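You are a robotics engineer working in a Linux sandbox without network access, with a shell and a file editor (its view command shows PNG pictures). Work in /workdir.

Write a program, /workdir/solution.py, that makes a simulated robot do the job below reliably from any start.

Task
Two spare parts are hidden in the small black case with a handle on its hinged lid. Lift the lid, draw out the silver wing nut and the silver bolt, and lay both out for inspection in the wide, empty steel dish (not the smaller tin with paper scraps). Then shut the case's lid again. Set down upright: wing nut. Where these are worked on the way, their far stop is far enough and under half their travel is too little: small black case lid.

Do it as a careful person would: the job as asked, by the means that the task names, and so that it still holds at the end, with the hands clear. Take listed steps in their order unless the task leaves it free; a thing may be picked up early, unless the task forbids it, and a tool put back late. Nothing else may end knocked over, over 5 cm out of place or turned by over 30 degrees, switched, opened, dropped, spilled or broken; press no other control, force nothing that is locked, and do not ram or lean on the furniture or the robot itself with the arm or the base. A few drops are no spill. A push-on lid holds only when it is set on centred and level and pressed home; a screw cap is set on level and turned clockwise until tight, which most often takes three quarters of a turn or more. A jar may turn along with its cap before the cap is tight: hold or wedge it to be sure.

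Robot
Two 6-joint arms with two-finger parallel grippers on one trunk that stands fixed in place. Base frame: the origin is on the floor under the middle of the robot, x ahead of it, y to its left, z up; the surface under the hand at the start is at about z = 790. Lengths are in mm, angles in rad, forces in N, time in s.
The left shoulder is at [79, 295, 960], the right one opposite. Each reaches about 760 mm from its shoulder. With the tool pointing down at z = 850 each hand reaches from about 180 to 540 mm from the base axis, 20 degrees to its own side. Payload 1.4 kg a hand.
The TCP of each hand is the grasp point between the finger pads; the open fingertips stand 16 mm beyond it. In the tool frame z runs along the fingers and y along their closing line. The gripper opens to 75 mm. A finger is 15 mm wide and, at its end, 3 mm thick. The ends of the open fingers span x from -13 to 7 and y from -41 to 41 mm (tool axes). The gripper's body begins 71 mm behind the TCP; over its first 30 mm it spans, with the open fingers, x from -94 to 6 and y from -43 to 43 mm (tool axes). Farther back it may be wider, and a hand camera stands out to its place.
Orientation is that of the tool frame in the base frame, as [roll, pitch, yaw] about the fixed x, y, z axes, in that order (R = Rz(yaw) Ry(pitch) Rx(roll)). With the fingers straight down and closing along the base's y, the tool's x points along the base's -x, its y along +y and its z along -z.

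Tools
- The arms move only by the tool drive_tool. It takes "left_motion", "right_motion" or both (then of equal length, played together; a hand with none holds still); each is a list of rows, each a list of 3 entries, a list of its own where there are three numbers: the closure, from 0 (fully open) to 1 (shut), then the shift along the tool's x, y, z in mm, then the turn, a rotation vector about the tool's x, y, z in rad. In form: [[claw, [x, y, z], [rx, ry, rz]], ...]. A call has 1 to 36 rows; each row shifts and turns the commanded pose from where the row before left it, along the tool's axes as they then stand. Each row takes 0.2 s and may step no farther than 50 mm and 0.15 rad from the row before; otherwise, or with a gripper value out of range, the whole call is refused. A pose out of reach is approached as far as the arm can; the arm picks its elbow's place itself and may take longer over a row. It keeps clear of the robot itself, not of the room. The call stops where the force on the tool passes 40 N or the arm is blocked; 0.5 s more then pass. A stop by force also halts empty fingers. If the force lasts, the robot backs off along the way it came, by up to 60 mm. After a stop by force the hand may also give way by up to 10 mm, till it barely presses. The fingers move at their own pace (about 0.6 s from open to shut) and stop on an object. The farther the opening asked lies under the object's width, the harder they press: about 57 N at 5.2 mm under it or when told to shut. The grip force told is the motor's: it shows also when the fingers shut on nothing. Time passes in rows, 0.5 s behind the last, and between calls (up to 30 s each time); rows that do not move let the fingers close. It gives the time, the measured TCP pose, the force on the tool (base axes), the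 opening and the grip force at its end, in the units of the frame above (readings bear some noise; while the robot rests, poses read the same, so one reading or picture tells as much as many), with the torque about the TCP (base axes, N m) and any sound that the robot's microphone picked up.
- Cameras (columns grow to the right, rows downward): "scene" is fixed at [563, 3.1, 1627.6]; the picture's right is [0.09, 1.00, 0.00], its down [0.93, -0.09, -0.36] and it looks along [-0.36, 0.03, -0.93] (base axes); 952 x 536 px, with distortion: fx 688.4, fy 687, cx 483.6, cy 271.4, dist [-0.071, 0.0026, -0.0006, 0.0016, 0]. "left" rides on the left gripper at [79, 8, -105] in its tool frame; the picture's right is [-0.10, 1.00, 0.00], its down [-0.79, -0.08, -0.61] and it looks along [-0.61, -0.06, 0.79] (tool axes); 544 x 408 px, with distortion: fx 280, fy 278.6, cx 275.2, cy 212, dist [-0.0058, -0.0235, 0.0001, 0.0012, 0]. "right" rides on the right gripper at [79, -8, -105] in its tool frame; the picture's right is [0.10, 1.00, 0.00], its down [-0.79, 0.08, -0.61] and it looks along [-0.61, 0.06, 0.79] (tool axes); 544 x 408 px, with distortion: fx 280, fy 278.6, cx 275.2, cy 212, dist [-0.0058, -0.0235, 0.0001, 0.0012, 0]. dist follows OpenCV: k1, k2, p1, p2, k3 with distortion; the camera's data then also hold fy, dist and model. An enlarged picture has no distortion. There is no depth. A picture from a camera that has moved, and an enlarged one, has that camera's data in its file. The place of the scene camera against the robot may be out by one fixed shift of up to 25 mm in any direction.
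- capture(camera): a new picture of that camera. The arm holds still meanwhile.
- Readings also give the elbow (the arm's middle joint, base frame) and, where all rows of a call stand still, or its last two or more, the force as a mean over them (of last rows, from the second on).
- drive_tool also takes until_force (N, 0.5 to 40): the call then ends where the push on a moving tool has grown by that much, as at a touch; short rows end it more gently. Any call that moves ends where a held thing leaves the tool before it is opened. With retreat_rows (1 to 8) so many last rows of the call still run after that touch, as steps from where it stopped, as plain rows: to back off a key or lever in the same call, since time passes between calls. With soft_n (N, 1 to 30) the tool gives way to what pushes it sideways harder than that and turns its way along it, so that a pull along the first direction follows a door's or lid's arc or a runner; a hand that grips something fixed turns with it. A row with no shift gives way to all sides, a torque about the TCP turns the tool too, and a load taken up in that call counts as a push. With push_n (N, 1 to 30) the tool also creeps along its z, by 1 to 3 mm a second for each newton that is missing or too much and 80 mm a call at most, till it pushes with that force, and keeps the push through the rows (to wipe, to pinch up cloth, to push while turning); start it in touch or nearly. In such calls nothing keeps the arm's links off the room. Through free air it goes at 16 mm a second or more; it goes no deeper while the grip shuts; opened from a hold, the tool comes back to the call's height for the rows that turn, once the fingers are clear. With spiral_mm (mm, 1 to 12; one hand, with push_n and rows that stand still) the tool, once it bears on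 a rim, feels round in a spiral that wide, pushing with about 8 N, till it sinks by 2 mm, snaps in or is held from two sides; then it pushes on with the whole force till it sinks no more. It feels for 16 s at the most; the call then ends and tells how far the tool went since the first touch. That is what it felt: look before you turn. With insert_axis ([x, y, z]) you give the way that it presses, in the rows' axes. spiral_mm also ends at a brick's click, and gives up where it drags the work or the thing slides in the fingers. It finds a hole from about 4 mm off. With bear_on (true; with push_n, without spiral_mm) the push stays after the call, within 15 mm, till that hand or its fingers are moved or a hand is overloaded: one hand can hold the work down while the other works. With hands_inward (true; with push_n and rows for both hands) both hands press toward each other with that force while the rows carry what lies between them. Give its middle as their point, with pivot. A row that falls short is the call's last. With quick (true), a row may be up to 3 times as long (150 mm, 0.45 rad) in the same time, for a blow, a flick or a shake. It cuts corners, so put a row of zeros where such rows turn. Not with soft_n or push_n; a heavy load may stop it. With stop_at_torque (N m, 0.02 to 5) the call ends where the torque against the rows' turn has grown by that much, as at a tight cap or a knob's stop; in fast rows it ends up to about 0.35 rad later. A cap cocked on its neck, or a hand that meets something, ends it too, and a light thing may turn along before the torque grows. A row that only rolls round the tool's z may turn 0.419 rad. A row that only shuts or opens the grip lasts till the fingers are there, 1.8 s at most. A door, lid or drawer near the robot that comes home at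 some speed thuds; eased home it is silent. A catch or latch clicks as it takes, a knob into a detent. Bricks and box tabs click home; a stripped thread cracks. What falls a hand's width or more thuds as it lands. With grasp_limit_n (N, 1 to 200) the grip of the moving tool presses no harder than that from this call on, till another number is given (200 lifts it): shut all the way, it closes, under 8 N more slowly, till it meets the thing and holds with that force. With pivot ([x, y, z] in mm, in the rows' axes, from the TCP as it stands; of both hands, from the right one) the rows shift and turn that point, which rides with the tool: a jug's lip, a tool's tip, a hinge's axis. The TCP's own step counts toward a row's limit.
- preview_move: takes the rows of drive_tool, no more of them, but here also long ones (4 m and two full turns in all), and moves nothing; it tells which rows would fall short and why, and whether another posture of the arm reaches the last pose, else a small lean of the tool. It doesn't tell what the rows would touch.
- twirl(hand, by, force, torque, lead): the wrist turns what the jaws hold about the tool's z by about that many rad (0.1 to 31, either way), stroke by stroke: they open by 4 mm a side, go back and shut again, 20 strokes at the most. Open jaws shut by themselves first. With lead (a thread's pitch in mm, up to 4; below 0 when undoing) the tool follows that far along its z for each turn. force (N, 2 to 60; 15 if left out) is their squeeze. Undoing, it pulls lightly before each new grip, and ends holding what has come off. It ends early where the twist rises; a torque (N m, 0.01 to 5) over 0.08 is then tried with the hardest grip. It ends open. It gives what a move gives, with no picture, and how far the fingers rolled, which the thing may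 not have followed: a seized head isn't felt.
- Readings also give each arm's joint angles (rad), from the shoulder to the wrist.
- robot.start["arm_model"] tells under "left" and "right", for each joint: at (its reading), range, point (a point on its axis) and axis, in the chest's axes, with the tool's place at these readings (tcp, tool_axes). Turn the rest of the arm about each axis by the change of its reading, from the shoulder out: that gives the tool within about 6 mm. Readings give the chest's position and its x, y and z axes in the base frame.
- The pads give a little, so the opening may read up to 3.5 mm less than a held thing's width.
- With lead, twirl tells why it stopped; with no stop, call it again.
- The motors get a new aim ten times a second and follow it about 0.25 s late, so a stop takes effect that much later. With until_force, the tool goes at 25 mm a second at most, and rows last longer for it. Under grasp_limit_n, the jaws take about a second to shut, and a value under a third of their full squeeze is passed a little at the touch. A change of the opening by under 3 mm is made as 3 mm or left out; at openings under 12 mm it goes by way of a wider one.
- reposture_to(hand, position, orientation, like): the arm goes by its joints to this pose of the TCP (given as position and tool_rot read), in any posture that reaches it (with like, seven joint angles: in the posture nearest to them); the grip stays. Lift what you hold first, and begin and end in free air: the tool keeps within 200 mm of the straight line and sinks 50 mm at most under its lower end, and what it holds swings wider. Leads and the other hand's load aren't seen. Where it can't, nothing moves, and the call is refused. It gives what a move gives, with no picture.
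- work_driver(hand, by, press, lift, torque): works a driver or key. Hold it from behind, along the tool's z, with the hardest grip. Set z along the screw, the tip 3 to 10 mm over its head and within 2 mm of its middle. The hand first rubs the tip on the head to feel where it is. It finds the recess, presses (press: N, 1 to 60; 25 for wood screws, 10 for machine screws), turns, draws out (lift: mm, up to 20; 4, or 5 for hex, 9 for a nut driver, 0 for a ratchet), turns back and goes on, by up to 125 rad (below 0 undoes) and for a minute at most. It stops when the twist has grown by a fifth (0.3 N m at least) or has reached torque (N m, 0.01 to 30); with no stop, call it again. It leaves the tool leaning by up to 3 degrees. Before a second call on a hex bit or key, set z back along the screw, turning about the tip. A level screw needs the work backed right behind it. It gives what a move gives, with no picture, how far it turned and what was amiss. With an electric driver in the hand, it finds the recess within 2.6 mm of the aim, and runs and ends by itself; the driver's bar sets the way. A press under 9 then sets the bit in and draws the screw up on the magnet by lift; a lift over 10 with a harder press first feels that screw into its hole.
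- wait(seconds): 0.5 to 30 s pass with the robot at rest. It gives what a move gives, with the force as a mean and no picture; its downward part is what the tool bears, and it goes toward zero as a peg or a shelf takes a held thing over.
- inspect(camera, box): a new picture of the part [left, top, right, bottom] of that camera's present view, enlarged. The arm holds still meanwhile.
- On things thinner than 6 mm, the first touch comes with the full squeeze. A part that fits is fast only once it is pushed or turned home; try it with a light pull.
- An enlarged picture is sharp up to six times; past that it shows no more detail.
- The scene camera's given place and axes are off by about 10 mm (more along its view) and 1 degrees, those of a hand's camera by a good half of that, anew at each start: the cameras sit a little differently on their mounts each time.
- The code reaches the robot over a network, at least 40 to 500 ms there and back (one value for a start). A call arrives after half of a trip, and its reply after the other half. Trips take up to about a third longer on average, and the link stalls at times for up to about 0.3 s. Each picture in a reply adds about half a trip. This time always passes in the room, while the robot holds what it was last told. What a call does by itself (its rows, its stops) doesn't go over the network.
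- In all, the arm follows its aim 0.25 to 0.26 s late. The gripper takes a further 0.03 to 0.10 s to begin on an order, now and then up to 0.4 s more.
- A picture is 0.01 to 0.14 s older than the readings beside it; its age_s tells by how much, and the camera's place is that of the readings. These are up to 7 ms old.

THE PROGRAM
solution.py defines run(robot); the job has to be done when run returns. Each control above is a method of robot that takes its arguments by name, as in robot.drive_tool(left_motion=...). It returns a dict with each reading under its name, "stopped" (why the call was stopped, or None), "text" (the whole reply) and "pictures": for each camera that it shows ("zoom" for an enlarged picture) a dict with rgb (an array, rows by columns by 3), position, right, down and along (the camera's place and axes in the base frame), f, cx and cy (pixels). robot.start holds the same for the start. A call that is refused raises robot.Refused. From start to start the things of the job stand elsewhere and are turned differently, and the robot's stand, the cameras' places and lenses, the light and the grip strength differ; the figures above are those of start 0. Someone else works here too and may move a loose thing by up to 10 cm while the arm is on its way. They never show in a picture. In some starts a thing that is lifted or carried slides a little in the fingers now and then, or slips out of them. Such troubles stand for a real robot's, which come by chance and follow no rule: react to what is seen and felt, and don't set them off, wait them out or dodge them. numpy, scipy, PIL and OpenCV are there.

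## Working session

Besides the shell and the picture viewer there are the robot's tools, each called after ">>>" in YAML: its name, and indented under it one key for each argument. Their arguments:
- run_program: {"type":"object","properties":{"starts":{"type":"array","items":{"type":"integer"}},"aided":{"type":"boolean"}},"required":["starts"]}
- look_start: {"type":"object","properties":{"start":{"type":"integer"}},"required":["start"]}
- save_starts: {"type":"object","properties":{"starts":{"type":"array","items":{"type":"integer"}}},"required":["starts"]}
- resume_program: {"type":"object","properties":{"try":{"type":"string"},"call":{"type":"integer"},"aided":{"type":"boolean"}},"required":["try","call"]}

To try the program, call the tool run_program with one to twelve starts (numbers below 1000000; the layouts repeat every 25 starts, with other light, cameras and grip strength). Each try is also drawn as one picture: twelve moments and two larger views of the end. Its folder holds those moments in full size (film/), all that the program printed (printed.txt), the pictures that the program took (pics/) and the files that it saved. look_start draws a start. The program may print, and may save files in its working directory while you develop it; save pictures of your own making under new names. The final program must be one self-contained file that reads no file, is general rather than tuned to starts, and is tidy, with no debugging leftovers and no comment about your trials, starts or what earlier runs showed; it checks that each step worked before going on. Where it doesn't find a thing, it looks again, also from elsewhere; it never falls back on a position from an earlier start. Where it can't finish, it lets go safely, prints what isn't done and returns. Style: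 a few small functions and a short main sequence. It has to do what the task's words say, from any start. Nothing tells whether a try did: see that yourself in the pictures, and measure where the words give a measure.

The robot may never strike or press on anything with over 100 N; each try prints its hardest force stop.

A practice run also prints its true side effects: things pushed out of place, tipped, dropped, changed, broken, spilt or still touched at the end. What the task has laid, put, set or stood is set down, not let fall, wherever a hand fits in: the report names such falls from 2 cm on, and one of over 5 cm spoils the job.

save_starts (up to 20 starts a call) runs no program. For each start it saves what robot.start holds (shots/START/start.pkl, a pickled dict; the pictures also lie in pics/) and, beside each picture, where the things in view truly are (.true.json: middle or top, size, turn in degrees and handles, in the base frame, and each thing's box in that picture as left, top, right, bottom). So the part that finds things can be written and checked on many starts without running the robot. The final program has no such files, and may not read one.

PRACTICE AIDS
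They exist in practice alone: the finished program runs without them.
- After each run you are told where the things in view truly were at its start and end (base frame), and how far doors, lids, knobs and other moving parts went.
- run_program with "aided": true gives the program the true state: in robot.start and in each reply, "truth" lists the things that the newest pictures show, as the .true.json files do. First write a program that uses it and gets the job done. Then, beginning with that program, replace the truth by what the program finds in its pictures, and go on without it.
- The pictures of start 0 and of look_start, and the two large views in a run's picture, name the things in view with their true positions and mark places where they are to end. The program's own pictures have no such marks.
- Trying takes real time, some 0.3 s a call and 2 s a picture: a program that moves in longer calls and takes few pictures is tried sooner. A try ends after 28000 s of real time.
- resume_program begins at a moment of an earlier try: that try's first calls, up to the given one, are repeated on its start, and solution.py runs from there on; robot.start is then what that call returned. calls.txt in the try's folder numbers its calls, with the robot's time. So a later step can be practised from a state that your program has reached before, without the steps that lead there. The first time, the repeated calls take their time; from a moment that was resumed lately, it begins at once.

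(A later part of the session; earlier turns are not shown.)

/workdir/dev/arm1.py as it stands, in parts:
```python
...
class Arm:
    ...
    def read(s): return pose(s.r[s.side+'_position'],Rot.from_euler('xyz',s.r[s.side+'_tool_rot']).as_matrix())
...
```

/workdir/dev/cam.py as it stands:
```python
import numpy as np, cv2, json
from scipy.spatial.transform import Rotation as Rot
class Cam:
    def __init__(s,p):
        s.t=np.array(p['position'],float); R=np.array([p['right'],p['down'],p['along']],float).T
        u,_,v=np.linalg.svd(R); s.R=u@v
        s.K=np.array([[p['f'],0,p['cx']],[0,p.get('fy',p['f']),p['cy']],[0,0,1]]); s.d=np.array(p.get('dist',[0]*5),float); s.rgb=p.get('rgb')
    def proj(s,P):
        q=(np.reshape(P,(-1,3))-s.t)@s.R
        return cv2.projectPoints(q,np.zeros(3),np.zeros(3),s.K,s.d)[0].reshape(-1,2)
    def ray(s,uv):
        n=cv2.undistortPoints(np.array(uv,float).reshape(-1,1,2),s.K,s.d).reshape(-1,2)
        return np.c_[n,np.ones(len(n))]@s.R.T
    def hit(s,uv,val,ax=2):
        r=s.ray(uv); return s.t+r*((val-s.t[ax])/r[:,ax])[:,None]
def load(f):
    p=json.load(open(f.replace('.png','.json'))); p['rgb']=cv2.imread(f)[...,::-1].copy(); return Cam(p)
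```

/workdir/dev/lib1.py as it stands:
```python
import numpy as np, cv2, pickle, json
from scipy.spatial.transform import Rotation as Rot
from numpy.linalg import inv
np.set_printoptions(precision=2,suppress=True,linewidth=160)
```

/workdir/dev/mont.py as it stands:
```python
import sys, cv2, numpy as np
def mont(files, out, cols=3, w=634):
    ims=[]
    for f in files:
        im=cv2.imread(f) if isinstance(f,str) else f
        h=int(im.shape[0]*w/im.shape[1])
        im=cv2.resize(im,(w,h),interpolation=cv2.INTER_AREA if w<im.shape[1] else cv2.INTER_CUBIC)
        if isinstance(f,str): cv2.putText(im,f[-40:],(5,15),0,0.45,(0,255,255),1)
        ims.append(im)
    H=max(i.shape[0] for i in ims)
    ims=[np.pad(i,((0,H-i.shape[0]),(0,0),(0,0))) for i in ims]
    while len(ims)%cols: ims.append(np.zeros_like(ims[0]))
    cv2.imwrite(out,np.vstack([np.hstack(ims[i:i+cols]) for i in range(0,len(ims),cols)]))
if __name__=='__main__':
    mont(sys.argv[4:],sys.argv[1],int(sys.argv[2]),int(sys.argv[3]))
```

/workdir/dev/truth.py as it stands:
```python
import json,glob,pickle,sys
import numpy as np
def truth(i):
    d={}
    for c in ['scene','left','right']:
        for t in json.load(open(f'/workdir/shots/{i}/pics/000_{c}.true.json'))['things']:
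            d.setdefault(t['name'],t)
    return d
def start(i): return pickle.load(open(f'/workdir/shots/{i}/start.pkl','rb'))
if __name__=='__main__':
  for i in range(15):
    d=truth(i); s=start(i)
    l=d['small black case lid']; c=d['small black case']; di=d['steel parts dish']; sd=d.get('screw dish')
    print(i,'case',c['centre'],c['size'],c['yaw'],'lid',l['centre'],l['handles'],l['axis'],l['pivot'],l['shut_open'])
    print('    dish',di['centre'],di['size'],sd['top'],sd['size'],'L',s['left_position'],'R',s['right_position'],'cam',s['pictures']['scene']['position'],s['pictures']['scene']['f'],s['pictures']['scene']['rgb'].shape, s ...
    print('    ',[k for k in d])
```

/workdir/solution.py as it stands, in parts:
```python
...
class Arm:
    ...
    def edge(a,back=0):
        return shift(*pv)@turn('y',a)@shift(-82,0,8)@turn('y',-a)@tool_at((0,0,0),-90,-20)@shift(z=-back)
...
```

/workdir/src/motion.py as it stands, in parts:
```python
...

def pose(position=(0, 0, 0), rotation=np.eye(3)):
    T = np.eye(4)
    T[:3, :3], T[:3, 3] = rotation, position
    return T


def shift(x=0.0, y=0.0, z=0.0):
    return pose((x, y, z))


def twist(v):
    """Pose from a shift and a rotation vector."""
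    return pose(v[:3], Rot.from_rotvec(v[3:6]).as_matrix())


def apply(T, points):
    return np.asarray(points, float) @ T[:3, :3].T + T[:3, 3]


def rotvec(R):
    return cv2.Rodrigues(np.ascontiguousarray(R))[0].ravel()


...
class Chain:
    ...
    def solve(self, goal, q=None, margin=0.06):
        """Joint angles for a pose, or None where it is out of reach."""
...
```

View /workdir/dev/m.png

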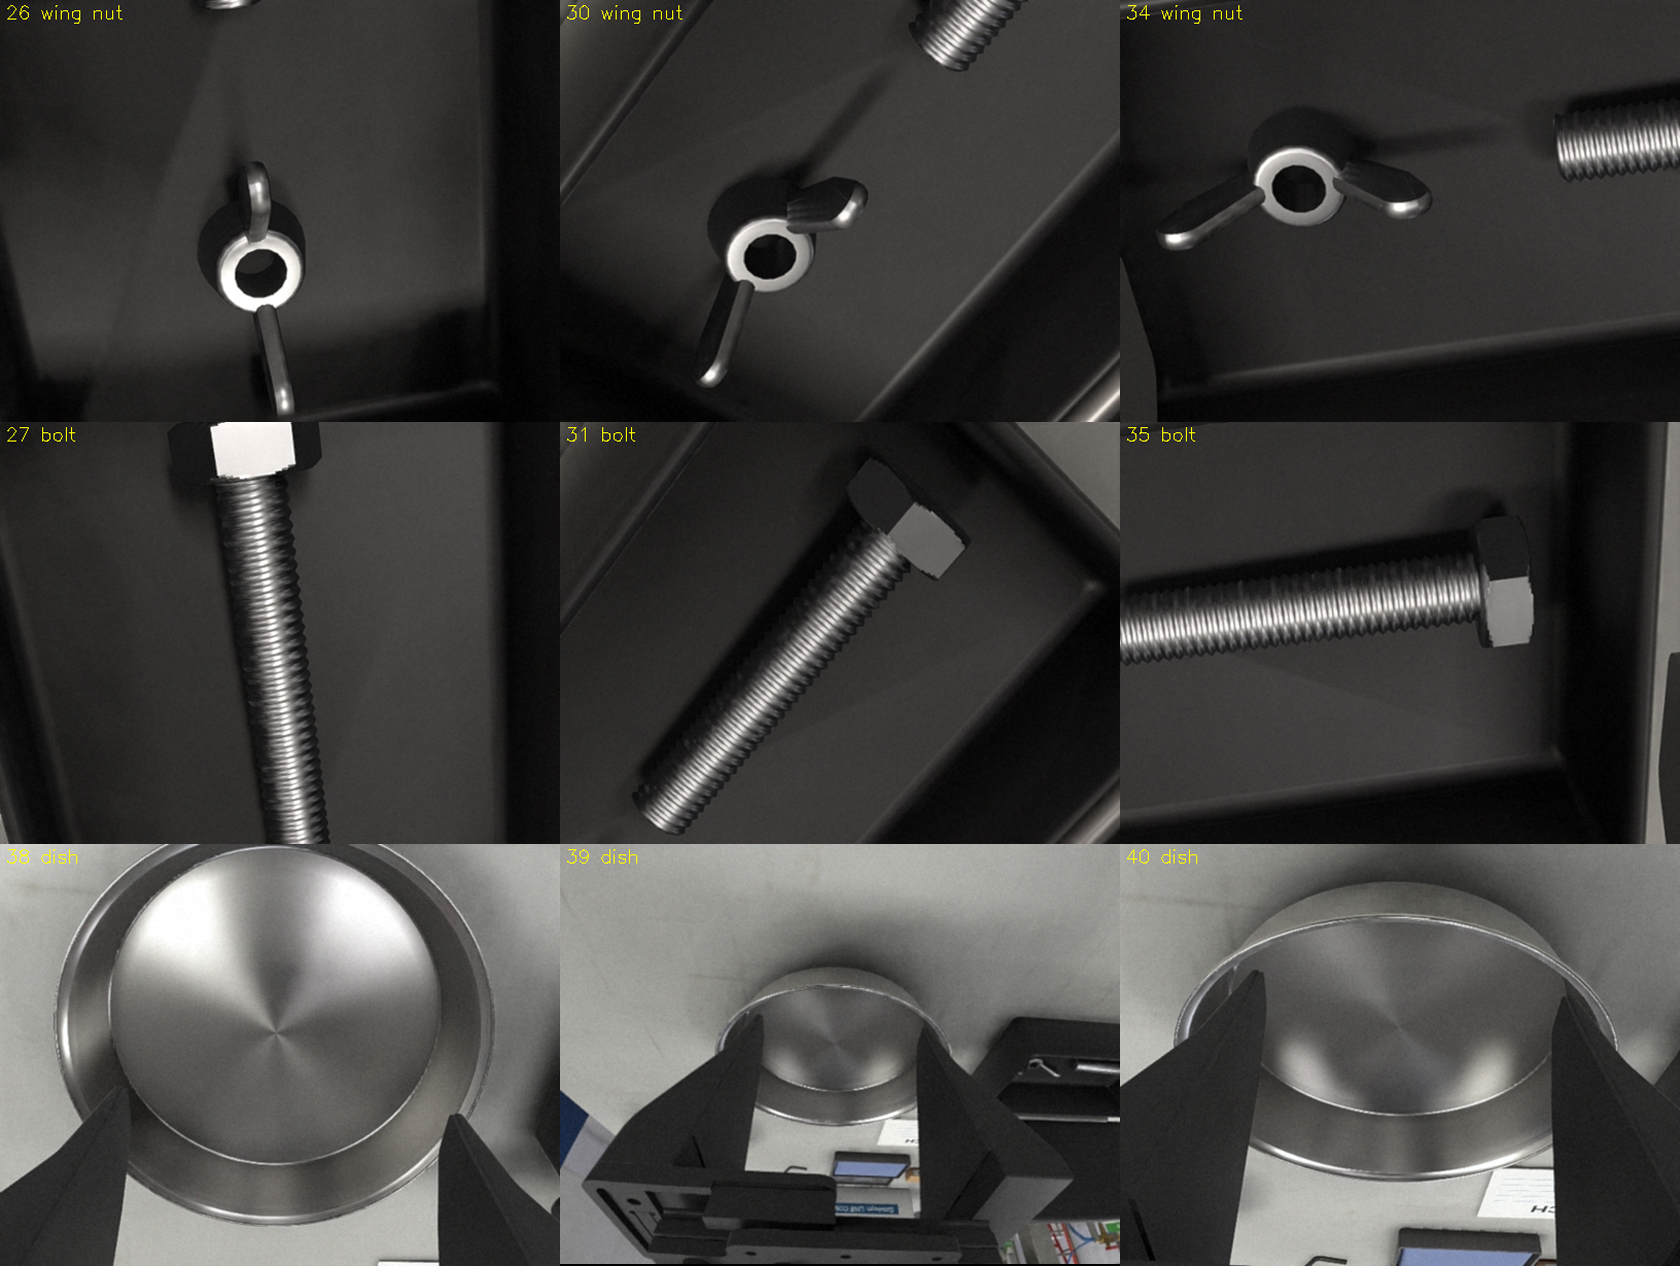

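```bash
cd /workdir/dev; cat > fing.py <<'E'
import pickle,numpy as np,cv2
from cam import *
from scipy import ndimage as ni
np.set_printoptions(precision=2,suppress=True,linewidth=170)
S=pickle.load(open('../runs/007_start0/shots.pkl','rb'))
for s in S[::4]:
    c=Cam(s['pic']); T=s['tool']
    if s['cam']=='left': print(T[:3,:3].T@(c.t-T[:3,3]),Rot.from_matrix(T[:3,:3].T@c.R).as_euler('xyz',degrees=True),s['opening'],s['tool'][:3,3]-s['aim'][:3,3])
phis=np.radians(np.arange(27,58,0.25)); ss=np.arange(-0.9,0.9,0.001)
E={}
for s in S[:4]:
    c=Cam(s['pic']); T=s['tool']; c.R=T[:3,:3].T@c.R; c.t=np.zeros(3)
    P=np.stack(np.broadcast_arrays(-np.sin(phis)[:,None],ss[None],np.cos(phis)[:,None]),-1)
    uv=c.proj(P).reshape(len(phis),-1,2).astype(np.float32)
    g=cv2.remap(c.rgb.astype(np.float32).mean(2),uv[...,0],uv[...,1],cv2.INTER_LINEAR)
    o=s['opening']; print(o)
    for i,row in enumerate(g):
        m=row<95; lab,n=ni.label(m); 
        for sg in (-1,1):
            s0=(sg*(o/2+3+max(0,np.degrees(phis[i])-32)*.3)-5.5)/(140-(np.degrees(phis[i])-30)*1.5)
            k=lab[np.abs(ss-s0).argmin()]
            if not k:
                near=np.where(m&(np.abs(ss-s0)<.03))[0]
                if not len(near): continue
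                k=lab[near[0]]
            w=np.where(lab==k)[0]; a,b=ss[w[0]],ss[w[-1]]
            E.setdefault((i,sg,'out'),[]).append((o,a if sg<0 else b))
            if o>10: E.setdefault((i,sg,'in'),[]).append((o,b if sg<0 else a))
for i in range(len(phis)):
    if i>22 and i%5: continue
    line='%.2f'%np.degrees(phis[i])
    for sg in (-1,1):
        for e in ('out','in'):
            d=np.array(E.get((i,sg,e),[]))
            if len(d)<3: line+=' |   ---   '; continue
            k,b=np.polyfit(d[:,0]/2*sg,d[:,1],1); rho=1/k; res=np.abs(np.polyval([k,b],d[:,0]/2*sg)-d[:,1]).max()*280
            line+=' | %6.1f %6.1f %6.1f (%.1f)'%(-rho*np.sin(phis[i]),b*rho,rho*np.cos(phis[i]),res)
    print(line)
E
python3 fing.py
```

```text
[  80.44    8.03 -104.83] [-37.7    0.01  95.56] 75.0 [-0.6  0.8  0.1]
[  80.44    7.64 -105.04] [-37.7   -0.03  95.6 ] 74.8 [-1.4  0.9  0.7]
[  79.28    6.47 -104.94] [-37.67  -0.07  95.45] 74.8 [-1.9 -1.1 -0.3]
[  79.92    7.16 -105.52] [-37.61   0.02  95.53] 74.8 [-0.5  0.3  0.7]
[  79.02    6.91 -105.58] [-37.62  -0.12  95.54] 33.8 [ 2.49 -0.2  -1.29]
[  79.37    6.86 -105.22] [-37.66  -0.    95.59] 74.4 [-2.4  3.4  4.5]
[  78.86    6.67 -105.24] [-37.66  -0.04  95.51] 74.4 [2.2 0.5 5.5]
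[  79.81    7.33 -105.04] [-37.72   0.06  95.64] 74.4 [ 0.1 -2.1 -2. ]
[  80.17    7.97 -105.31] [-37.64   0.03  95.58] 74.4 [-1.2  0.3  1.7]
75.0
50.0
25.0
0.0
27.00 |   ---    |   ---    |   ---    |   ---   
27.25 |   ---    |   ---    |   ---    |   ---   
27.50 |   ---    |   ---    |   ---    |   ---   
27.75 |   ---    |   ---    |   ---    |   ---   
28.00 |   ---    |   ---    |   ---    |   ---   
28.25 |   ---    |   ---    |   ---    |   ---   
28.50 |   ---    |   ---    |   ---    |   ---   
28.75 |   ---    |   ---    |   ---    |   ---   
29.00 |   ---    |   ---    |   ---    |   ---   
29.25 |   ---    |   ---    |   ---    |   ---   
29.50 |   ---    |   ---    |   ---    |   ---   
29.75 |   ---    |   ---    |  -63.9   -5.2  111.9 (1.5) |  -64.3   -5.3  112.5 (0.1)
30.00 |  -62.0   -8.4  107.4 (1.0) |  -63.8   -6.8  110.5 (0.0) |  -63.2   -4.6  109.5 (1.2) |  -65.1   -6.4  112.8 (0.2)
30.25 |  -61.7   -8.5  105.8 (0.9) |  -65.3   -6.9  111.9 (0.1) |  -63.3   -4.3  108.5 (1.3) |  -66.3   -6.5  113.7 (0.2)
30.50 |  -61.7   -8.7  104.8 (1.0) |  -65.7   -6.8  111.6 (0.1) |  -63.1   -4.1  107.2 (1.3) |  -67.5   -6.4  114.6 (0.0)
30.75 |  -61.8   -8.9  103.9 (1.0) |  -66.6   -6.9  111.9 (0.0) |  -63.2   -3.9  106.3 (0.9) |  -68.0   -6.4  114.3 (0.2)
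31.00 |  -61.8   -9.1  102.8 (0.9) |  -67.4   -7.0  112.2 (0.1) |  -63.2   -3.7  105.1 (1.2) |  -68.9   -6.4  114.6 (0.1)
31.25 |  -61.9   -9.3  102.0 (1.0) |  -68.3   -7.1  112.5 (0.0) |  -63.0   -3.5  103.9 (1.2) |  -69.4   -6.4  114.3 (0.3)
31.50 |  -62.0   -9.5  101.1 (1.0) |  -68.7   -7.0  112.2 (0.0) |  -63.0   -3.4  102.9 (1.2) |  -70.2   -6.4  114.6 (0.2)
31.75 |  -61.8   -9.6   99.9 (1.0) |  -68.9   -6.7  111.3 (0.1) |  -63.1   -3.2  102.0 (1.1) |  -70.7   -6.4  114.3 (0.4)
32.00 |  -61.8   -9.8   99.0 (1.1) |  -69.7   -6.8  111.6 (0.0) |  -63.3   -2.9  101.3 (1.1) |  -71.6   -6.4  114.6 (0.5)
32.25 |  -61.9   -9.9   98.1 (1.0) |  -70.6   -7.0  111.9 (0.1) |  -63.2   -2.8  100.1 (1.1) |  -72.5   -6.3  114.9 (0.4)
32.50 |  -62.0  -10.1   97.3 (1.0) |  -70.7   -6.7  111.0 (0.2) |  -63.2   -2.6   99.2 (1.1) |  -73.4   -6.3  115.2 (0.3)
33.25 |  -62.1  -10.7   94.7 (1.2) |  -72.9   -6.8  111.2 (0.0) |  -63.1   -2.1   96.3 (1.1) |  -75.3   -6.4  114.9 (0.4)
34.50 |  -62.1  -11.4   90.3 (1.1) |  -75.3   -6.6  109.6 (0.2) |  -63.2   -1.2   92.0 (1.1) |  -78.2   -6.4  113.8 (0.3)
35.75 |  -62.2  -12.1   86.4 (1.0) |  -77.7   -6.7  107.9 (0.2) |  -63.2   -0.5   87.8 (1.4) |  -79.4   -6.6  110.3 (0.2)
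37.00 |  -62.1  -12.8   82.4 (1.1) |  -80.0   -6.9  106.2 (0.2) |  -63.1    0.3   83.7 (1.4) |  -81.8   -6.5  108.5 (0.4)
38.25 |  -61.9  -14.0   78.5 (1.3) |  -81.5   -6.6  103.3 (0.2) |  -63.2    1.7   80.1 (1.4) |  -83.7   -6.4  106.1 (0.1)
39.50 |  -62.0  -15.5   75.2 (1.1) |  -84.1   -7.0  102.1 (0.1) |  -63.2    3.2   76.7 (1.5) |  -86.0   -6.4  104.3 (0.3)
40.75 |  -61.6  -16.6   71.5 (1.3) |  -85.4   -6.7   99.2 (0.1) |  -63.2    4.5   73.4 (1.5) |  -87.3   -6.5  101.3 (0.1)
42.00 |  -61.3  -17.7   68.1 (1.2) |  -87.1   -6.6   96.8 (0.0) |  -63.2    5.8   70.2 (1.6) |  -89.5   -6.4   99.4 (0.1)
43.25 |  -61.6  -19.1   65.5 (1.3) |  -89.2   -6.8   94.8 (0.0) |  -63.2    7.1   67.2 (1.5) |  -91.6   -6.2   97.4 (0.1)
44.50 |  -61.7  -20.3   62.8 (1.2) |  -91.3   -7.0   92.9 (0.0) |  -63.2    8.3   64.3 (1.7) |  -94.2   -6.0   95.9 (0.2)
45.75 |  -62.0  -21.5   60.4 (1.4) |  -93.8   -7.3   91.3 (0.1) |  -63.3    9.5   61.7 (1.6) |  -95.8   -5.8   93.3 (0.1)
47.00 |  -44.4  -13.8   41.4 (21.6) |  -95.2   -7.3   88.8 (0.0) |  -63.3   10.7   59.0 (1.7) |  -97.8   -5.7   91.2 (0.1)
48.25 |  -46.4  -15.5   41.4 (18.5) |  -96.6   -7.3   86.3 (0.1) |  -63.4   11.8   56.6 (1.8) |  -99.7   -5.6   89.0 (0.1)
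49.50 |  -48.4  -17.3   41.4 (15.6) |  -99.0   -7.6   84.6 (0.2) |  -63.4   12.8   54.1 (1.8) | -101.7   -5.5   86.8 (0.3)
50.75 |  -62.2  -25.5   50.8 (1.3) | -100.8   -7.7   82.4 (0.0) |  -63.4   13.8   51.8 (1.7) | -103.5   -5.3   84.6 (0.3)
52.00 |  -62.0  -26.3   48.5 (1.5) | -103.1   -7.9   80.6 (0.1) |  -63.4   14.7   49.6 (1.9) | -105.3   -5.3   82.3 (0.3)
53.25 |  -62.2  -27.3   46.5 (1.5) | -104.3   -7.7   77.9 (0.2) | -105.7   45.5   78.9 (16.8) |  333.9  -37.8 -249.3 (4.3)
54.50 |  -75.8  -40.8   54.1 (9.8) | -384.0   -7.2  273.9 (10.2) |  -63.9   16.2   45.6 (1.6) | -108.3   -5.1   77.2 (0.2)
55.75 |  -62.2  -29.0   42.4 (1.6) | -108.2   -8.2   73.7 (0.1) |  -64.7   17.0   44.1 (1.8) | -111.1   -4.7   75.6 (0.2)
57.00 |  -62.5  -29.5   40.6 (1.7) | -109.8   -8.2   71.3 (0.1) |  -64.8   17.1   42.1 (1.8) | -113.3   -4.5   73.6 (0.1)
```

```bash
cd /workdir; cat > src/vision.py <<'E'
# ---------------------------------------------------------------- pictures

class View:
    """A picture freed of lens distortion, with its camera's pose in the base frame."""

    def __init__(self, picture, mount=np.eye(4)):
        axes = np.array([picture["right"], picture["down"], picture["along"]], float).T
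        self.given = pose(picture["position"], Rot.from_matrix(axes).as_matrix())
        self.camera = self.given @ mount
        f = picture["f"]
        self.K = np.array([[f, 0, picture["cx"]], [0, picture.get("fy", f), picture["cy"]], [0, 0, 1]])
        rgb = np.asarray(picture["rgb"], np.float32)
        self.clear = np.ones(rgb.shape[:2], np.float32)
        if picture.get("dist") is not None:
            maps = cv2.initUndistortRectifyMap(self.K, np.array(picture["dist"], float), None, self.K,
                                               rgb.shape[1::-1], cv2.CV_32FC1)
            rgb = cv2.remap(rgb, *maps, cv2.INTER_CUBIC, borderMode=cv2.BORDER_REPLICATE)
            self.clear = cv2.remap(self.clear, *maps, cv2.INTER_NEAREST)
        self.rgb, self.grey = rgb, rgb.mean(axis=2)
        self.tool = None

    def project(self, points):
        local = (np.asarray(points, float) - self.camera[:3, 3]) @ self.camera[:3, :3]
        return local[..., :2] / np.maximum(local[..., 2:], 1.0) * self.K[[0, 1], [0, 1]] + self.K[:2, 2]

    def on_plane(self, pixels, frame, height=0.0):
        """Where the rays of these pixels meet a level plane of a frame, in that frame."""
        eye = inv(frame) @ self.camera
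        flat = (np.asarray(pixels, float) - self.K[:2, 2]) / self.K[[0, 1], [0, 1]]
        rays = flat @ eye[:3, :2].T + eye[:3, 2]
        return eye[:3, 3] + rays * (height - eye[2, 3]) / rays[..., 2:]

    def scale(self, point):
        """Pixels per mm at a point."""
        return self.K[0, 0] / max((point - self.camera[:3, 3]) @ self.camera[:3, 2], 1.0)

    def hide(self, points, margin=2.0):
        """Mark what lies behind a convex body as not visible."""
        self.clear = self.clear * (1 - self.cover(points, margin))

    def cover(self, points, margin=0.0):
        mask = np.zeros(self.grey.shape, np.uint8)
        hull = cv2.convexHull(np.clip(self.project(points), -2e4, 2e4).astype(np.float32))
        hull = np.round(hull * 16).astype(np.int32)
        cv2.fillConvexPoly(mask, hull, 1, shift=4)
        if margin:
            width = int(np.ceil(2 * margin * self.scale(np.mean(points, axis=0))))
            cv2.polylines(mask, [hull], True, 1, min(width, 200), shift=4)
        return mask

    def from_above(self, frame, xs, ys, height=0.0):
        """The picture laid onto a level plane of a frame: brightness and visibility, [x, y]."""
        grid = np.stack(np.broadcast_arrays(xs[:, None], ys[None], height), -1)
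        pixels = self.project(apply(frame, grid))
        return sample(self.grey, pixels), sample(self.clear, pixels) > 0.99


def sample(image, pixels):
    """Image values at any pixel positions; zero outside."""
    flat = np.clip(np.reshape(pixels, (-1, 2)), -9, 9999).astype(np.float32)
    rows = np.pad(flat, ((0, -len(flat) % 1024), (0, 0))).reshape(-1, 1024, 2)
    values = cv2.remap(image, rows, None, cv2.INTER_LINEAR).reshape((-1,) + image.shape[2:])
    return values[:len(flat)].reshape(np.shape(pixels)[:-1] + image.shape[2:])


def along_line(view, points, gap):
    """Points every few pixels along a line in space, with the line's normals in the picture."""
    pixels = view.project(points)
    run = np.r_[0, np.cumsum(np.linalg.norm(np.diff(pixels, axis=0), axis=1) + 1e-9)]
    at = np.arange(gap / 2, min(run[-1], 2e4), gap)
    k = np.searchsorted(run, at) - 1
    share = ((at - run[k]) / (run[k + 1] - run[k]))[:, None]
    way = (pixels[k + 1] - pixels[k]) / (run[k + 1] - run[k])[:, None]
    return points[k] * (1 - share) + points[k + 1] * share, way[:, ::-1] * [1, -1]


def outline(view, points, gap=4.0):
    """Points on the outline of a convex body, with outward normals in the picture."""
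    order = cv2.convexHull(view.project(points).astype(np.float32), returnPoints=False).ravel()
    return along_line(view, points[np.r_[order, order[0]]], gap)


def find_steps(view, pixels, normals, reach):
    """How far along each normal the picture steps from dark to light, and how clear the step is."""
    steps = np.arange(-reach - 2, reach + 2.01, 0.5)
    lines = pixels[:, None] + steps[:, None] * normals[:, None]
    side = normals[:, None, ::-1] * [1, -1]
    profile = sum(sample(view.grey, lines + k * side) for k in (-1, 0, 1)) / 3
    rise = gaussian_filter1d(profile, 1.6, axis=1, order=1, mode="nearest")
    rise *= sample(view.clear, lines) > 0.99
    merit = rise / (np.roll(profile, 4, axis=1) + 25) * np.exp(-0.5 * (steps / (reach + 1)) ** 2)
    row = np.arange(len(pixels))
    k = 4 + merit[:, 4:-4].argmax(axis=1)
    for _ in range(2):
        k += (rise[row, k + 1] > rise[row, k]).astype(int) - (rise[row, k - 1] > rise[row, k])
    a, b, c = rise[row, k - 1], rise[row, k], rise[row, k + 1]
    peak = np.clip(0.5 * (a - c) / np.minimum(a - 2 * b + c, -1e-6), -1, 1)
    return steps[k] + 0.5 * peak, np.clip(b / 4 - 0.3, 0, 1) * (np.minimum(a, c) > 0)


def fit_edges(view, edges, spread, reaches, finder=find_steps):
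    """Fit a model to the edges of a picture.

    edges(v) gives, for the model's parameters v, a function from parameters to points in space
    and those points' normals in the picture; spread says how far each parameter may stray.
    Returns the parameters and the share of the points that lie on an edge.
    """
    spread = np.array(spread, float)
    v, share = np.zeros(len(spread)), 0.0
    for reach in reaches:
        points, normals = edges(v)
        pixels = view.project(points(v))
        seen = sample(view.clear, pixels) > 0.99
        if seen.sum() < 20:
            return v, 0.0
        offset, weight = finder(view, pixels, normals, reach)
        J = np.stack([((view.project(points(v + d)) - pixels) * normals).sum(1) / 0.01
                      for d in np.diag(0.01 * spread)], axis=1)
        step = np.zeros(len(v))
        for loose in (reach, reach / 2, reach / 4, reach / 4, reach / 6, reach / 6):
            w = seen * weight / (1 + ((offset - J @ step) / loose) ** 2) ** 2 / (0.5 + reach / 4) ** 2
            step = np.linalg.solve(J.T @ (J * w[:, None]) + np.eye(len(v)), J.T @ (w * offset) - v / spread)
        v = v + step * spread
        share = np.mean((np.abs(offset - J @ step) < 1.0)[seen] & (weight[seen] > 0))
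    return v, share
E
cat > dev/base.py <<'E'
import sys,pickle,glob,os
exec(open('/workdir/dev/lib1.py').read())
from scipy.ndimage import gaussian_filter1d
from mont import mont
from truth import truth,start
exec(open('/workdir/src/motion.py').read())
exec(open('/workdir/src/vision.py').read())
def canvas(view,k=2,gamma=0.7):
    im=(255*(np.clip(view.rgb[...,::-1],0,255)/255)**gamma).astype(np.uint8)
    return cv2.resize(im,None,fx=k,fy=k,interpolation=cv2.INTER_CUBIC)
def dots(im,px,col,k=2,r=1):
    for u in np.reshape(px,(-1,2)):
        if np.abs(u).max()<5000: cv2.circle(im,tuple(int(round(v*16)) for v in (u+.5)*k-.5),int(r*16),col,-1,cv2.LINE_AA,4)
E
cd dev; sed -i 's/for s in S\[::4\]:/for s in []:/; s/for s in S\[:4\]:/for s in S[:3]:/; s/if i>22 and i%5: continue/if i<10 or (i>14 and i%6): continue/' fing.py; python3 fing.py
```

```text
75.0
50.0
25.0
29.50 |   ---    |   ---    |   ---    |   ---   
29.75 |   ---    |   ---    |  -66.3   -4.3  116.1 (0.5) |  -64.3   -5.3  112.5 (0.1)
30.00 |  -63.8   -9.5  110.5 (0.2) |  -63.8   -6.8  110.5 (0.0) |  -65.1   -3.8  112.8 (0.2) |  -65.1   -6.4  112.8 (0.2)
30.25 |  -63.3   -9.5  108.5 (0.1) |  -65.3   -6.9  111.9 (0.1) |  -65.3   -3.5  111.9 (0.3) |  -66.3   -6.5  113.7 (0.2)
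30.50 |  -63.4   -9.8  107.7 (0.2) |  -65.7   -6.8  111.6 (0.1) |  -65.1   -3.3  110.5 (0.3) |  -67.5   -6.4  114.6 (0.0)
31.50 |  -63.7  -10.6  104.0 (0.1) |  -68.7   -7.0  112.2 (0.0) |  -65.0   -2.6  106.0 (0.1) |  -70.2   -6.4  114.6 (0.2)
33.00 |  -63.9  -11.7   98.4 (0.1) |  -72.4   -6.8  111.5 (0.2) |  -65.1   -1.4  100.3 (0.1) |  -74.8   -6.3  115.2 (0.4)
34.50 |  -63.8  -12.5   92.8 (0.2) |  -75.3   -6.6  109.6 (0.2) |  -65.0   -0.5   94.5 (0.0) |  -78.2   -6.4  113.8 (0.3)
36.00 |  -64.2  -13.5   88.3 (0.3) |  -78.6   -7.0  108.2 (0.1) |  -65.0    0.4   89.5 (0.0) |  -80.3   -6.4  110.5 (0.3)
37.50 |  -63.7  -14.4   83.0 (0.1) |  -80.5   -6.7  104.9 (0.1) |  -65.0    1.7   84.8 (0.0) |  -82.7   -6.5  107.8 (0.4)
39.00 |  -63.7  -16.1   78.7 (0.1) |  -82.8   -6.8  102.3 (0.2) |  -65.0    3.5   80.3 (0.2) |  -85.0   -6.4  105.0 (0.3)
40.50 |  -63.2  -17.5   74.0 (0.3) |  -85.5   -6.8  100.1 (0.0) |  -65.2    5.3   76.3 (0.3) |  -86.8   -6.5  101.7 (0.1)
42.00 |  -62.4  -18.6   69.3 (0.6) |  -87.1   -6.6   96.8 (0.0) |  -65.1    6.9   72.3 (0.3) |  -89.5   -6.4   99.4 (0.1)
43.50 |  -63.5  -20.7   66.9 (0.1) |  -90.1   -7.0   94.9 (0.1) |  -64.9    8.4   68.4 (0.3) |  -91.5   -6.3   96.5 (0.2)
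45.00 |  -63.1  -21.8   63.1 (0.2) |  -92.1   -7.0   92.1 (0.0) |  -65.0    9.9   65.0 (0.2) |  -94.0   -6.1   94.0 (0.4)
46.50 |  -63.6  -23.4   60.4 (0.1) |  -94.4   -7.2   89.6 (0.2) |  -65.2   11.5   61.9 (0.4) |  -96.5   -5.9   91.5 (0.2)
48.00 |  -39.9   -9.2   35.9 (16.2) |  -96.8   -7.4   87.1 (0.2) |  -65.2   12.7   58.7 (0.1) |  -98.8   -5.8   89.0 (0.2)
49.50 |  -43.0  -12.1   36.7 (13.3) |  -99.0   -7.6   84.6 (0.2) |  -65.3   14.1   55.8 (0.3) | -101.7   -5.5   86.8 (0.3)
51.00 |  -63.9  -27.2   51.8 (0.0) | -101.7   -7.9   82.4 (0.1) |  -65.4   15.3   53.0 (0.1) | -103.9   -5.3   84.1 (0.3)
52.50 |  -63.8  -28.2   48.9 (0.1) | -103.3   -7.8   79.3 (0.0) |  -65.9   16.7   50.6 (0.5) | -106.6   -5.2   81.8 (0.2)
54.00 |  -63.8  -29.2   46.4 (0.1) |  -78.7   45.0   57.2 (18.4) |  -65.7   17.3   47.7 (0.2) |  -26.2  -26.5   19.1 (53.7)
55.50 |  -64.2  -30.7   44.1 (0.8) | -107.9   -8.2   74.1 (0.1) |  -66.2   18.1   45.5 (0.1) | -110.8   -4.7   76.1 (0.2)
57.00 |  -64.1  -31.1   41.6 (0.1) | -109.8   -8.2   71.3 (0.1) |  -66.8   18.5   43.4 (0.2) | -113.3   -4.5   73.6 (0.1)
```

```bash
cd /workdir; cat > src/fingers.py <<'E'
# ---------------------------------------------------------------- the hand in its own picture

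# A finger's outline as its camera sees it: x, y outward from the pad, z (tool frame).
FINGER = np.array([[6.5, 24.8, -54.4], [6.5, 21.2, -44.5], [6.5, 7.8, -12.5], [6.5, 2.5, 16], [6.5, 0.2, 16],
                   [-3.5, 0.2, 16], [-8.5, 0.2, 12.5], [-17.4, 0.3, 1.2], [-29.5, 1, -11.2], [-40.7, 1.8, -24.5]])
TIP = 16.0


def finger(opening, side, points=FINGER):
    return (points + [0, opening / 2, 0]) * [1, side, 1]


def hide_hand(view, opening):
    root = np.r_[FINGER[:3], FINGER[7:], [[6.5, 0, -60], [6.5, 30, -64], [-70, 0, -60], [-70, 28, -60]]]
    for side in (-1, 1):
        view.hide(apply(view.tool, finger(opening, side, FINGER[2:8])), 1.5)
        view.hide(apply(view.tool, finger(opening, side, root)), 1.5)
    view.hide(apply(view.tool, [[x, y, z] for x in (-80, 12) for y in (-70, 70) for z in (-75, -55)]))


def step_score(view, pixels, normals, gap):
    """How much lighter the picture is just outside an outline than just inside it, from 0 to 1."""
    light, dark = (sample(view.grey, pixels + k * gap * normals) for k in (1, -1))
    seen = np.minimum(*(sample(view.clear, pixels + k * gap * normals) for k in (1, -1))) > 0.99
    step = np.clip(np.log((light + 10) / (dark + 10)) / 0.7, -1, 1)
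    return (step * seen).sum(-1) / (seen.sum(-1) + 0.25 * seen.shape[-1])


def fit_mount(view, opening):
    """The hand camera's true pose in the tool frame, from the outline of the fingers."""
    lines = [along_line(view, apply(view.tool, finger(opening, side)[::side]), 3.0) for side in (-1, 1)]
    points, normals = (np.vstack(part) for part in zip(*lines))
    local = apply(inv(view.camera), points)
    tries = np.mgrid[-14:15:2, -14:15:2, -20:21:4].reshape(3, -1).T
    pixels = view.project(apply(view.camera, local + tries[:, None]))
    first = shift(*tries[step_score(view, pixels, normals, 3).argmax()])

    def placed(v):
        return apply(view.camera @ twist(v) @ first, local)

    v, share = fit_edges(view, lambda v: (placed, normals), [6, 6, 6, 0.01, 0.01, 0.01], (6, 4, 2, 2))
    return inv(view.tool) @ view.camera @ inv(twist(v) @ first), share
E
echo "exec(open('/workdir/src/fingers.py').read())" >> dev/base.py; cd dev; cat > t.py <<'E'
from base import *
ims=[]; E=[]
for i in range(15):
    s=start(i)
    for side in ['left','right']:
        v=View(s['pictures'][side]); v.tool=pose(s[side+'_position'],Rot.from_euler('xyz',s[side+'_tool_rot']).as_matrix())
        M,share=fit_mount(v,75); M0=inv(v.tool)@v.camera
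        e=np.r_[M[:3,3]-M0[:3,3],np.degrees(rotvec(M[:3,:3]@M0[:3,:3].T))]; E.append(e); print(i,side,e,round(share,2),end=' | ' if side=='left' else '\n')
        v.camera=v.tool@M
        if i in(0,5,7):
            im=canvas(v,2); hide_hand(v,75)
            im[cv2.resize(v.clear,None,fx=2,fy=2)<.5,0]=120
            for sd in(-1,1): dots(im,v.project(along_line(v,apply(v.tool,finger(75,sd)),4)[0]),(0,0,255),2,1.2)
            ims.append(im[250:])
print(np.mean(E,0),np.std(E,0))
mont(ims,'m.png',2,900)
E
python3 t.py
```

```text
0 left [  7.73 -14.96 -20.71  -0.04   0.     0.07] 0.05 | 0 right [23.72 10.82 -7.8  -0.02 -0.03 -0.04] 0.07
1 left [21.78 16.25 -5.49 -0.09  0.02  0.04] 0.07 | 1 right [13.17 13.32 -0.17 -0.03  0.01  0.01] 0.1
2 left [ 1.92  8.25 11.51 -0.03 -0.04  0.01] 0.05 | 2 right [27.31  9.57 -5.07  0.02  0.08  0.01] 0.11
3 left [ 10.6   13.22 -15.96   0.01   0.    -0.01] 0.04 | 3 right [13.01 -4.75 -9.61  0.    0.05  0.  ] 0.07
4 left [-6.88 11.49 20.88  0.04  0.01 -0.02] 0.07 | 4 right [  1.61 -10.43   8.22   0.08  -0.07  -0.08] 0.09
5 left [ 15.81 -11.25  -0.09  -0.1    0.08   0.05] 0.06 | 5 right [ 24.04  -0.33 -13.65  -0.11   0.01   0.  ] 0.07
6 left [-9.79 13.14 -3.73  0.08  0.02 -0.03] 0.06 | 6 right [ 21.77 -16.24  -7.29  -0.03   0.01   0.01] 0.08
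7 left [-11.64  12.64   7.3    0.     0.01   0.01] 0.06 | 7 right [ 8.9  -8.95  9.17 -0.03  0.05  0.01] 0.05
8 left [-7.62  9.56 22.54  0.04 -0.02 -0.04] 0.1 | 8 right [-5.42 13.9  19.84  0.11  0.04 -0.17] 0.13
9 left [-5.17 12.88 25.38 -0.11  0.07  0.07] 0.06 | 9 right [ 0.79 -8.13 12.03 -0.05  0.    0.02] 0.04
10 left [-3.55 13.57 27.47 -0.19  0.01  0.1 ] 0.08 | 10 right [  1.64 -14.38 -14.7    0.04  -0.01   0.03] 0.09
11 left [20.89  3.69 -3.12 -0.03  0.01  0.05] 0.05 | 11 right [ 10.55  13.01 -19.25   0.05   0.01  -0.03] 0.07
12 left [-8.2  11.7  14.27 -0.09 -0.07  0.04] 0.07 | 12 right [-4.78 12.69 -2.24 -0.    0.03 -0.01] 0.07
13 left [ 1.68  6.45 10.72  0.03  0.06 -0.02] 0.08 | 13 right [ -2.61 -13.57 -14.33   0.04   0.    -0.02] 0.1
14 left [-3.57 12.77 13.42  0.    0.04 -0.02] 0.07 | 14 right [-3.86 14.98  0.68 -0.01 -0.03 -0.01] 0.07
[ 5.13  4.36  2.01 -0.01  0.01  0.  ] [11.52 10.98 13.6   0.06  0.04  0.05]
```

View /workdir/dev/m.png

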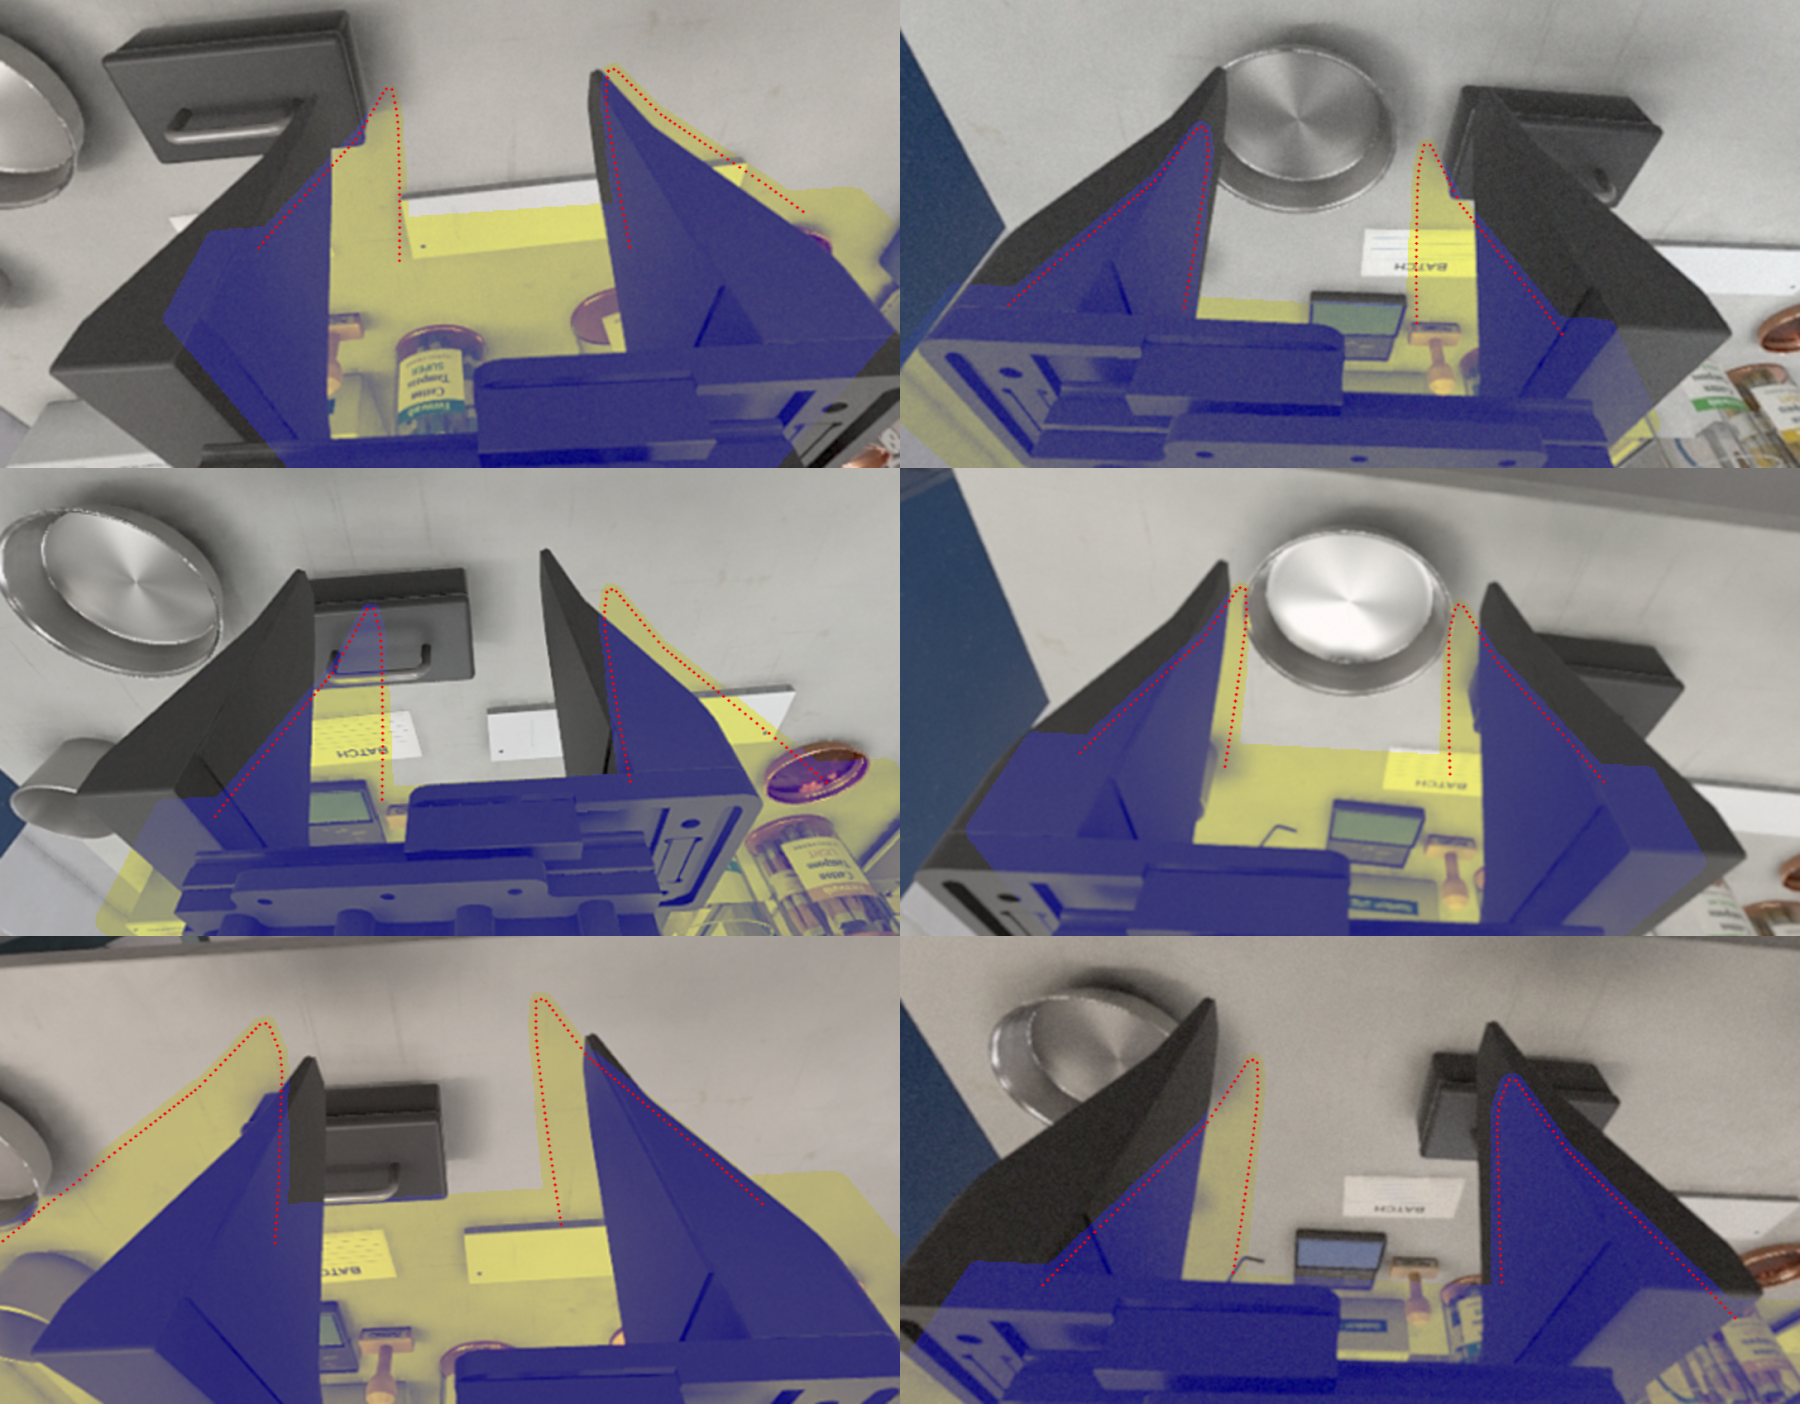

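```bash
cd /workdir/dev; sed -i 's/finger(opening, side)\[::side\]/finger(opening, side)[::-side]/' ../src/fingers.py; sed -i 's/mont(ims,.m.png.,2,900)/mont(ims[:4],"m.png",2,700)/' t.py; python3 t.py
```

```text
0 left [-9.28 -1.59  7.91 -0.27 -0.07 -0.08] 0.87 | 0 right [-6.65 -0.58  0.88 -0.39  0.3   0.21] 0.84
1 left [ 3.42 -4.65  6.13  0.23 -0.16 -0.56] 0.95 | 1 right [ 6.11  2.98 -4.28 -0.55 -0.    0.48] 0.89
2 left [-2.83  0.19 -4.91 -0.05 -0.02 -0.07] 0.83 | 2 right [-4.55 -1.81  4.96 -0.04 -0.01 -0.15] 0.84
3 left [ 5.04  0.62 -2.11  0.28  0.44 -0.12] 0.97 | 3 right [ 8.14  5.12 -3.58  0.26 -0.32  0.06] 0.9
4 left [ 0.97 -3.7  -1.09 -0.49  0.2   0.14] 0.94 | 4 right [-1.15  1.53  2.59  0.18  0.02  0.06] 0.88
5 left [ 2.31  9.54 -5.7   0.06 -0.18 -0.07] 0.94 | 5 right [-0.67 -0.61  7.31 -0.19  0.09  0.08] 0.86
6 left [ 5.56 -1.49 -8.13  0.02 -0.26  0.05] 0.89 | 6 right [10.71  3.11 -6.5  -0.15 -0.15 -0.15] 0.91
7 left [-4.23  0.28 12.94  0.15  0.35 -0.1 ] 0.85 | 7 right [-9.05  1.14  7.23 -0.45 -0.24  0.  ] 0.86
8 left [ 1.81 -3.82 -3.92  0.16  0.16 -0.09] 0.95 | 8 right [ 9.93  0.25 -3.94  0.42  0.3   0.03] 0.96
9 left [13.31  2.68 -9.35 -0.21  0.36  0.14] 0.96 | 9 right [ 0.46  1.3  -7.06  0.32  0.53 -0.26] 0.86
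10 left [ 2.2  -6.67 -6.84 -0.46 -0.23  0.09] 0.94 | 10 right [-5.07 -3.17  3.13 -0.1  -0.1   0.05] 0.93
11 left [-0.96  0.88  4.17 -0.61  0.26 -0.07] 0.88 | 11 right [ 2.56  1.8   7.86  0.3   0.15 -0.09] 0.86
12 left [-3.36 -0.86 -7.46 -0.26  0.09  0.03] 0.94 | 12 right [-5.62 -2.48  6.67 -0.39 -0.25 -0.17] 0.85
13 left [ 0.57 -0.54  2.23  0.03  0.29 -0.08] 0.95 | 13 right [-2.14  6.74  1.74  0.05  0.01 -0.02] 0.94
14 left [ 2.11  3.94 -0.5   0.62  0.09 -0.13] 0.96 | 14 right [-0.1  -1.39 -7.89  0.16  0.16 -0.08] 0.89
[ 0.65  0.29 -0.25 -0.05  0.06 -0.03] [5.51 3.33 6.   0.31 0.22 0.17]
```

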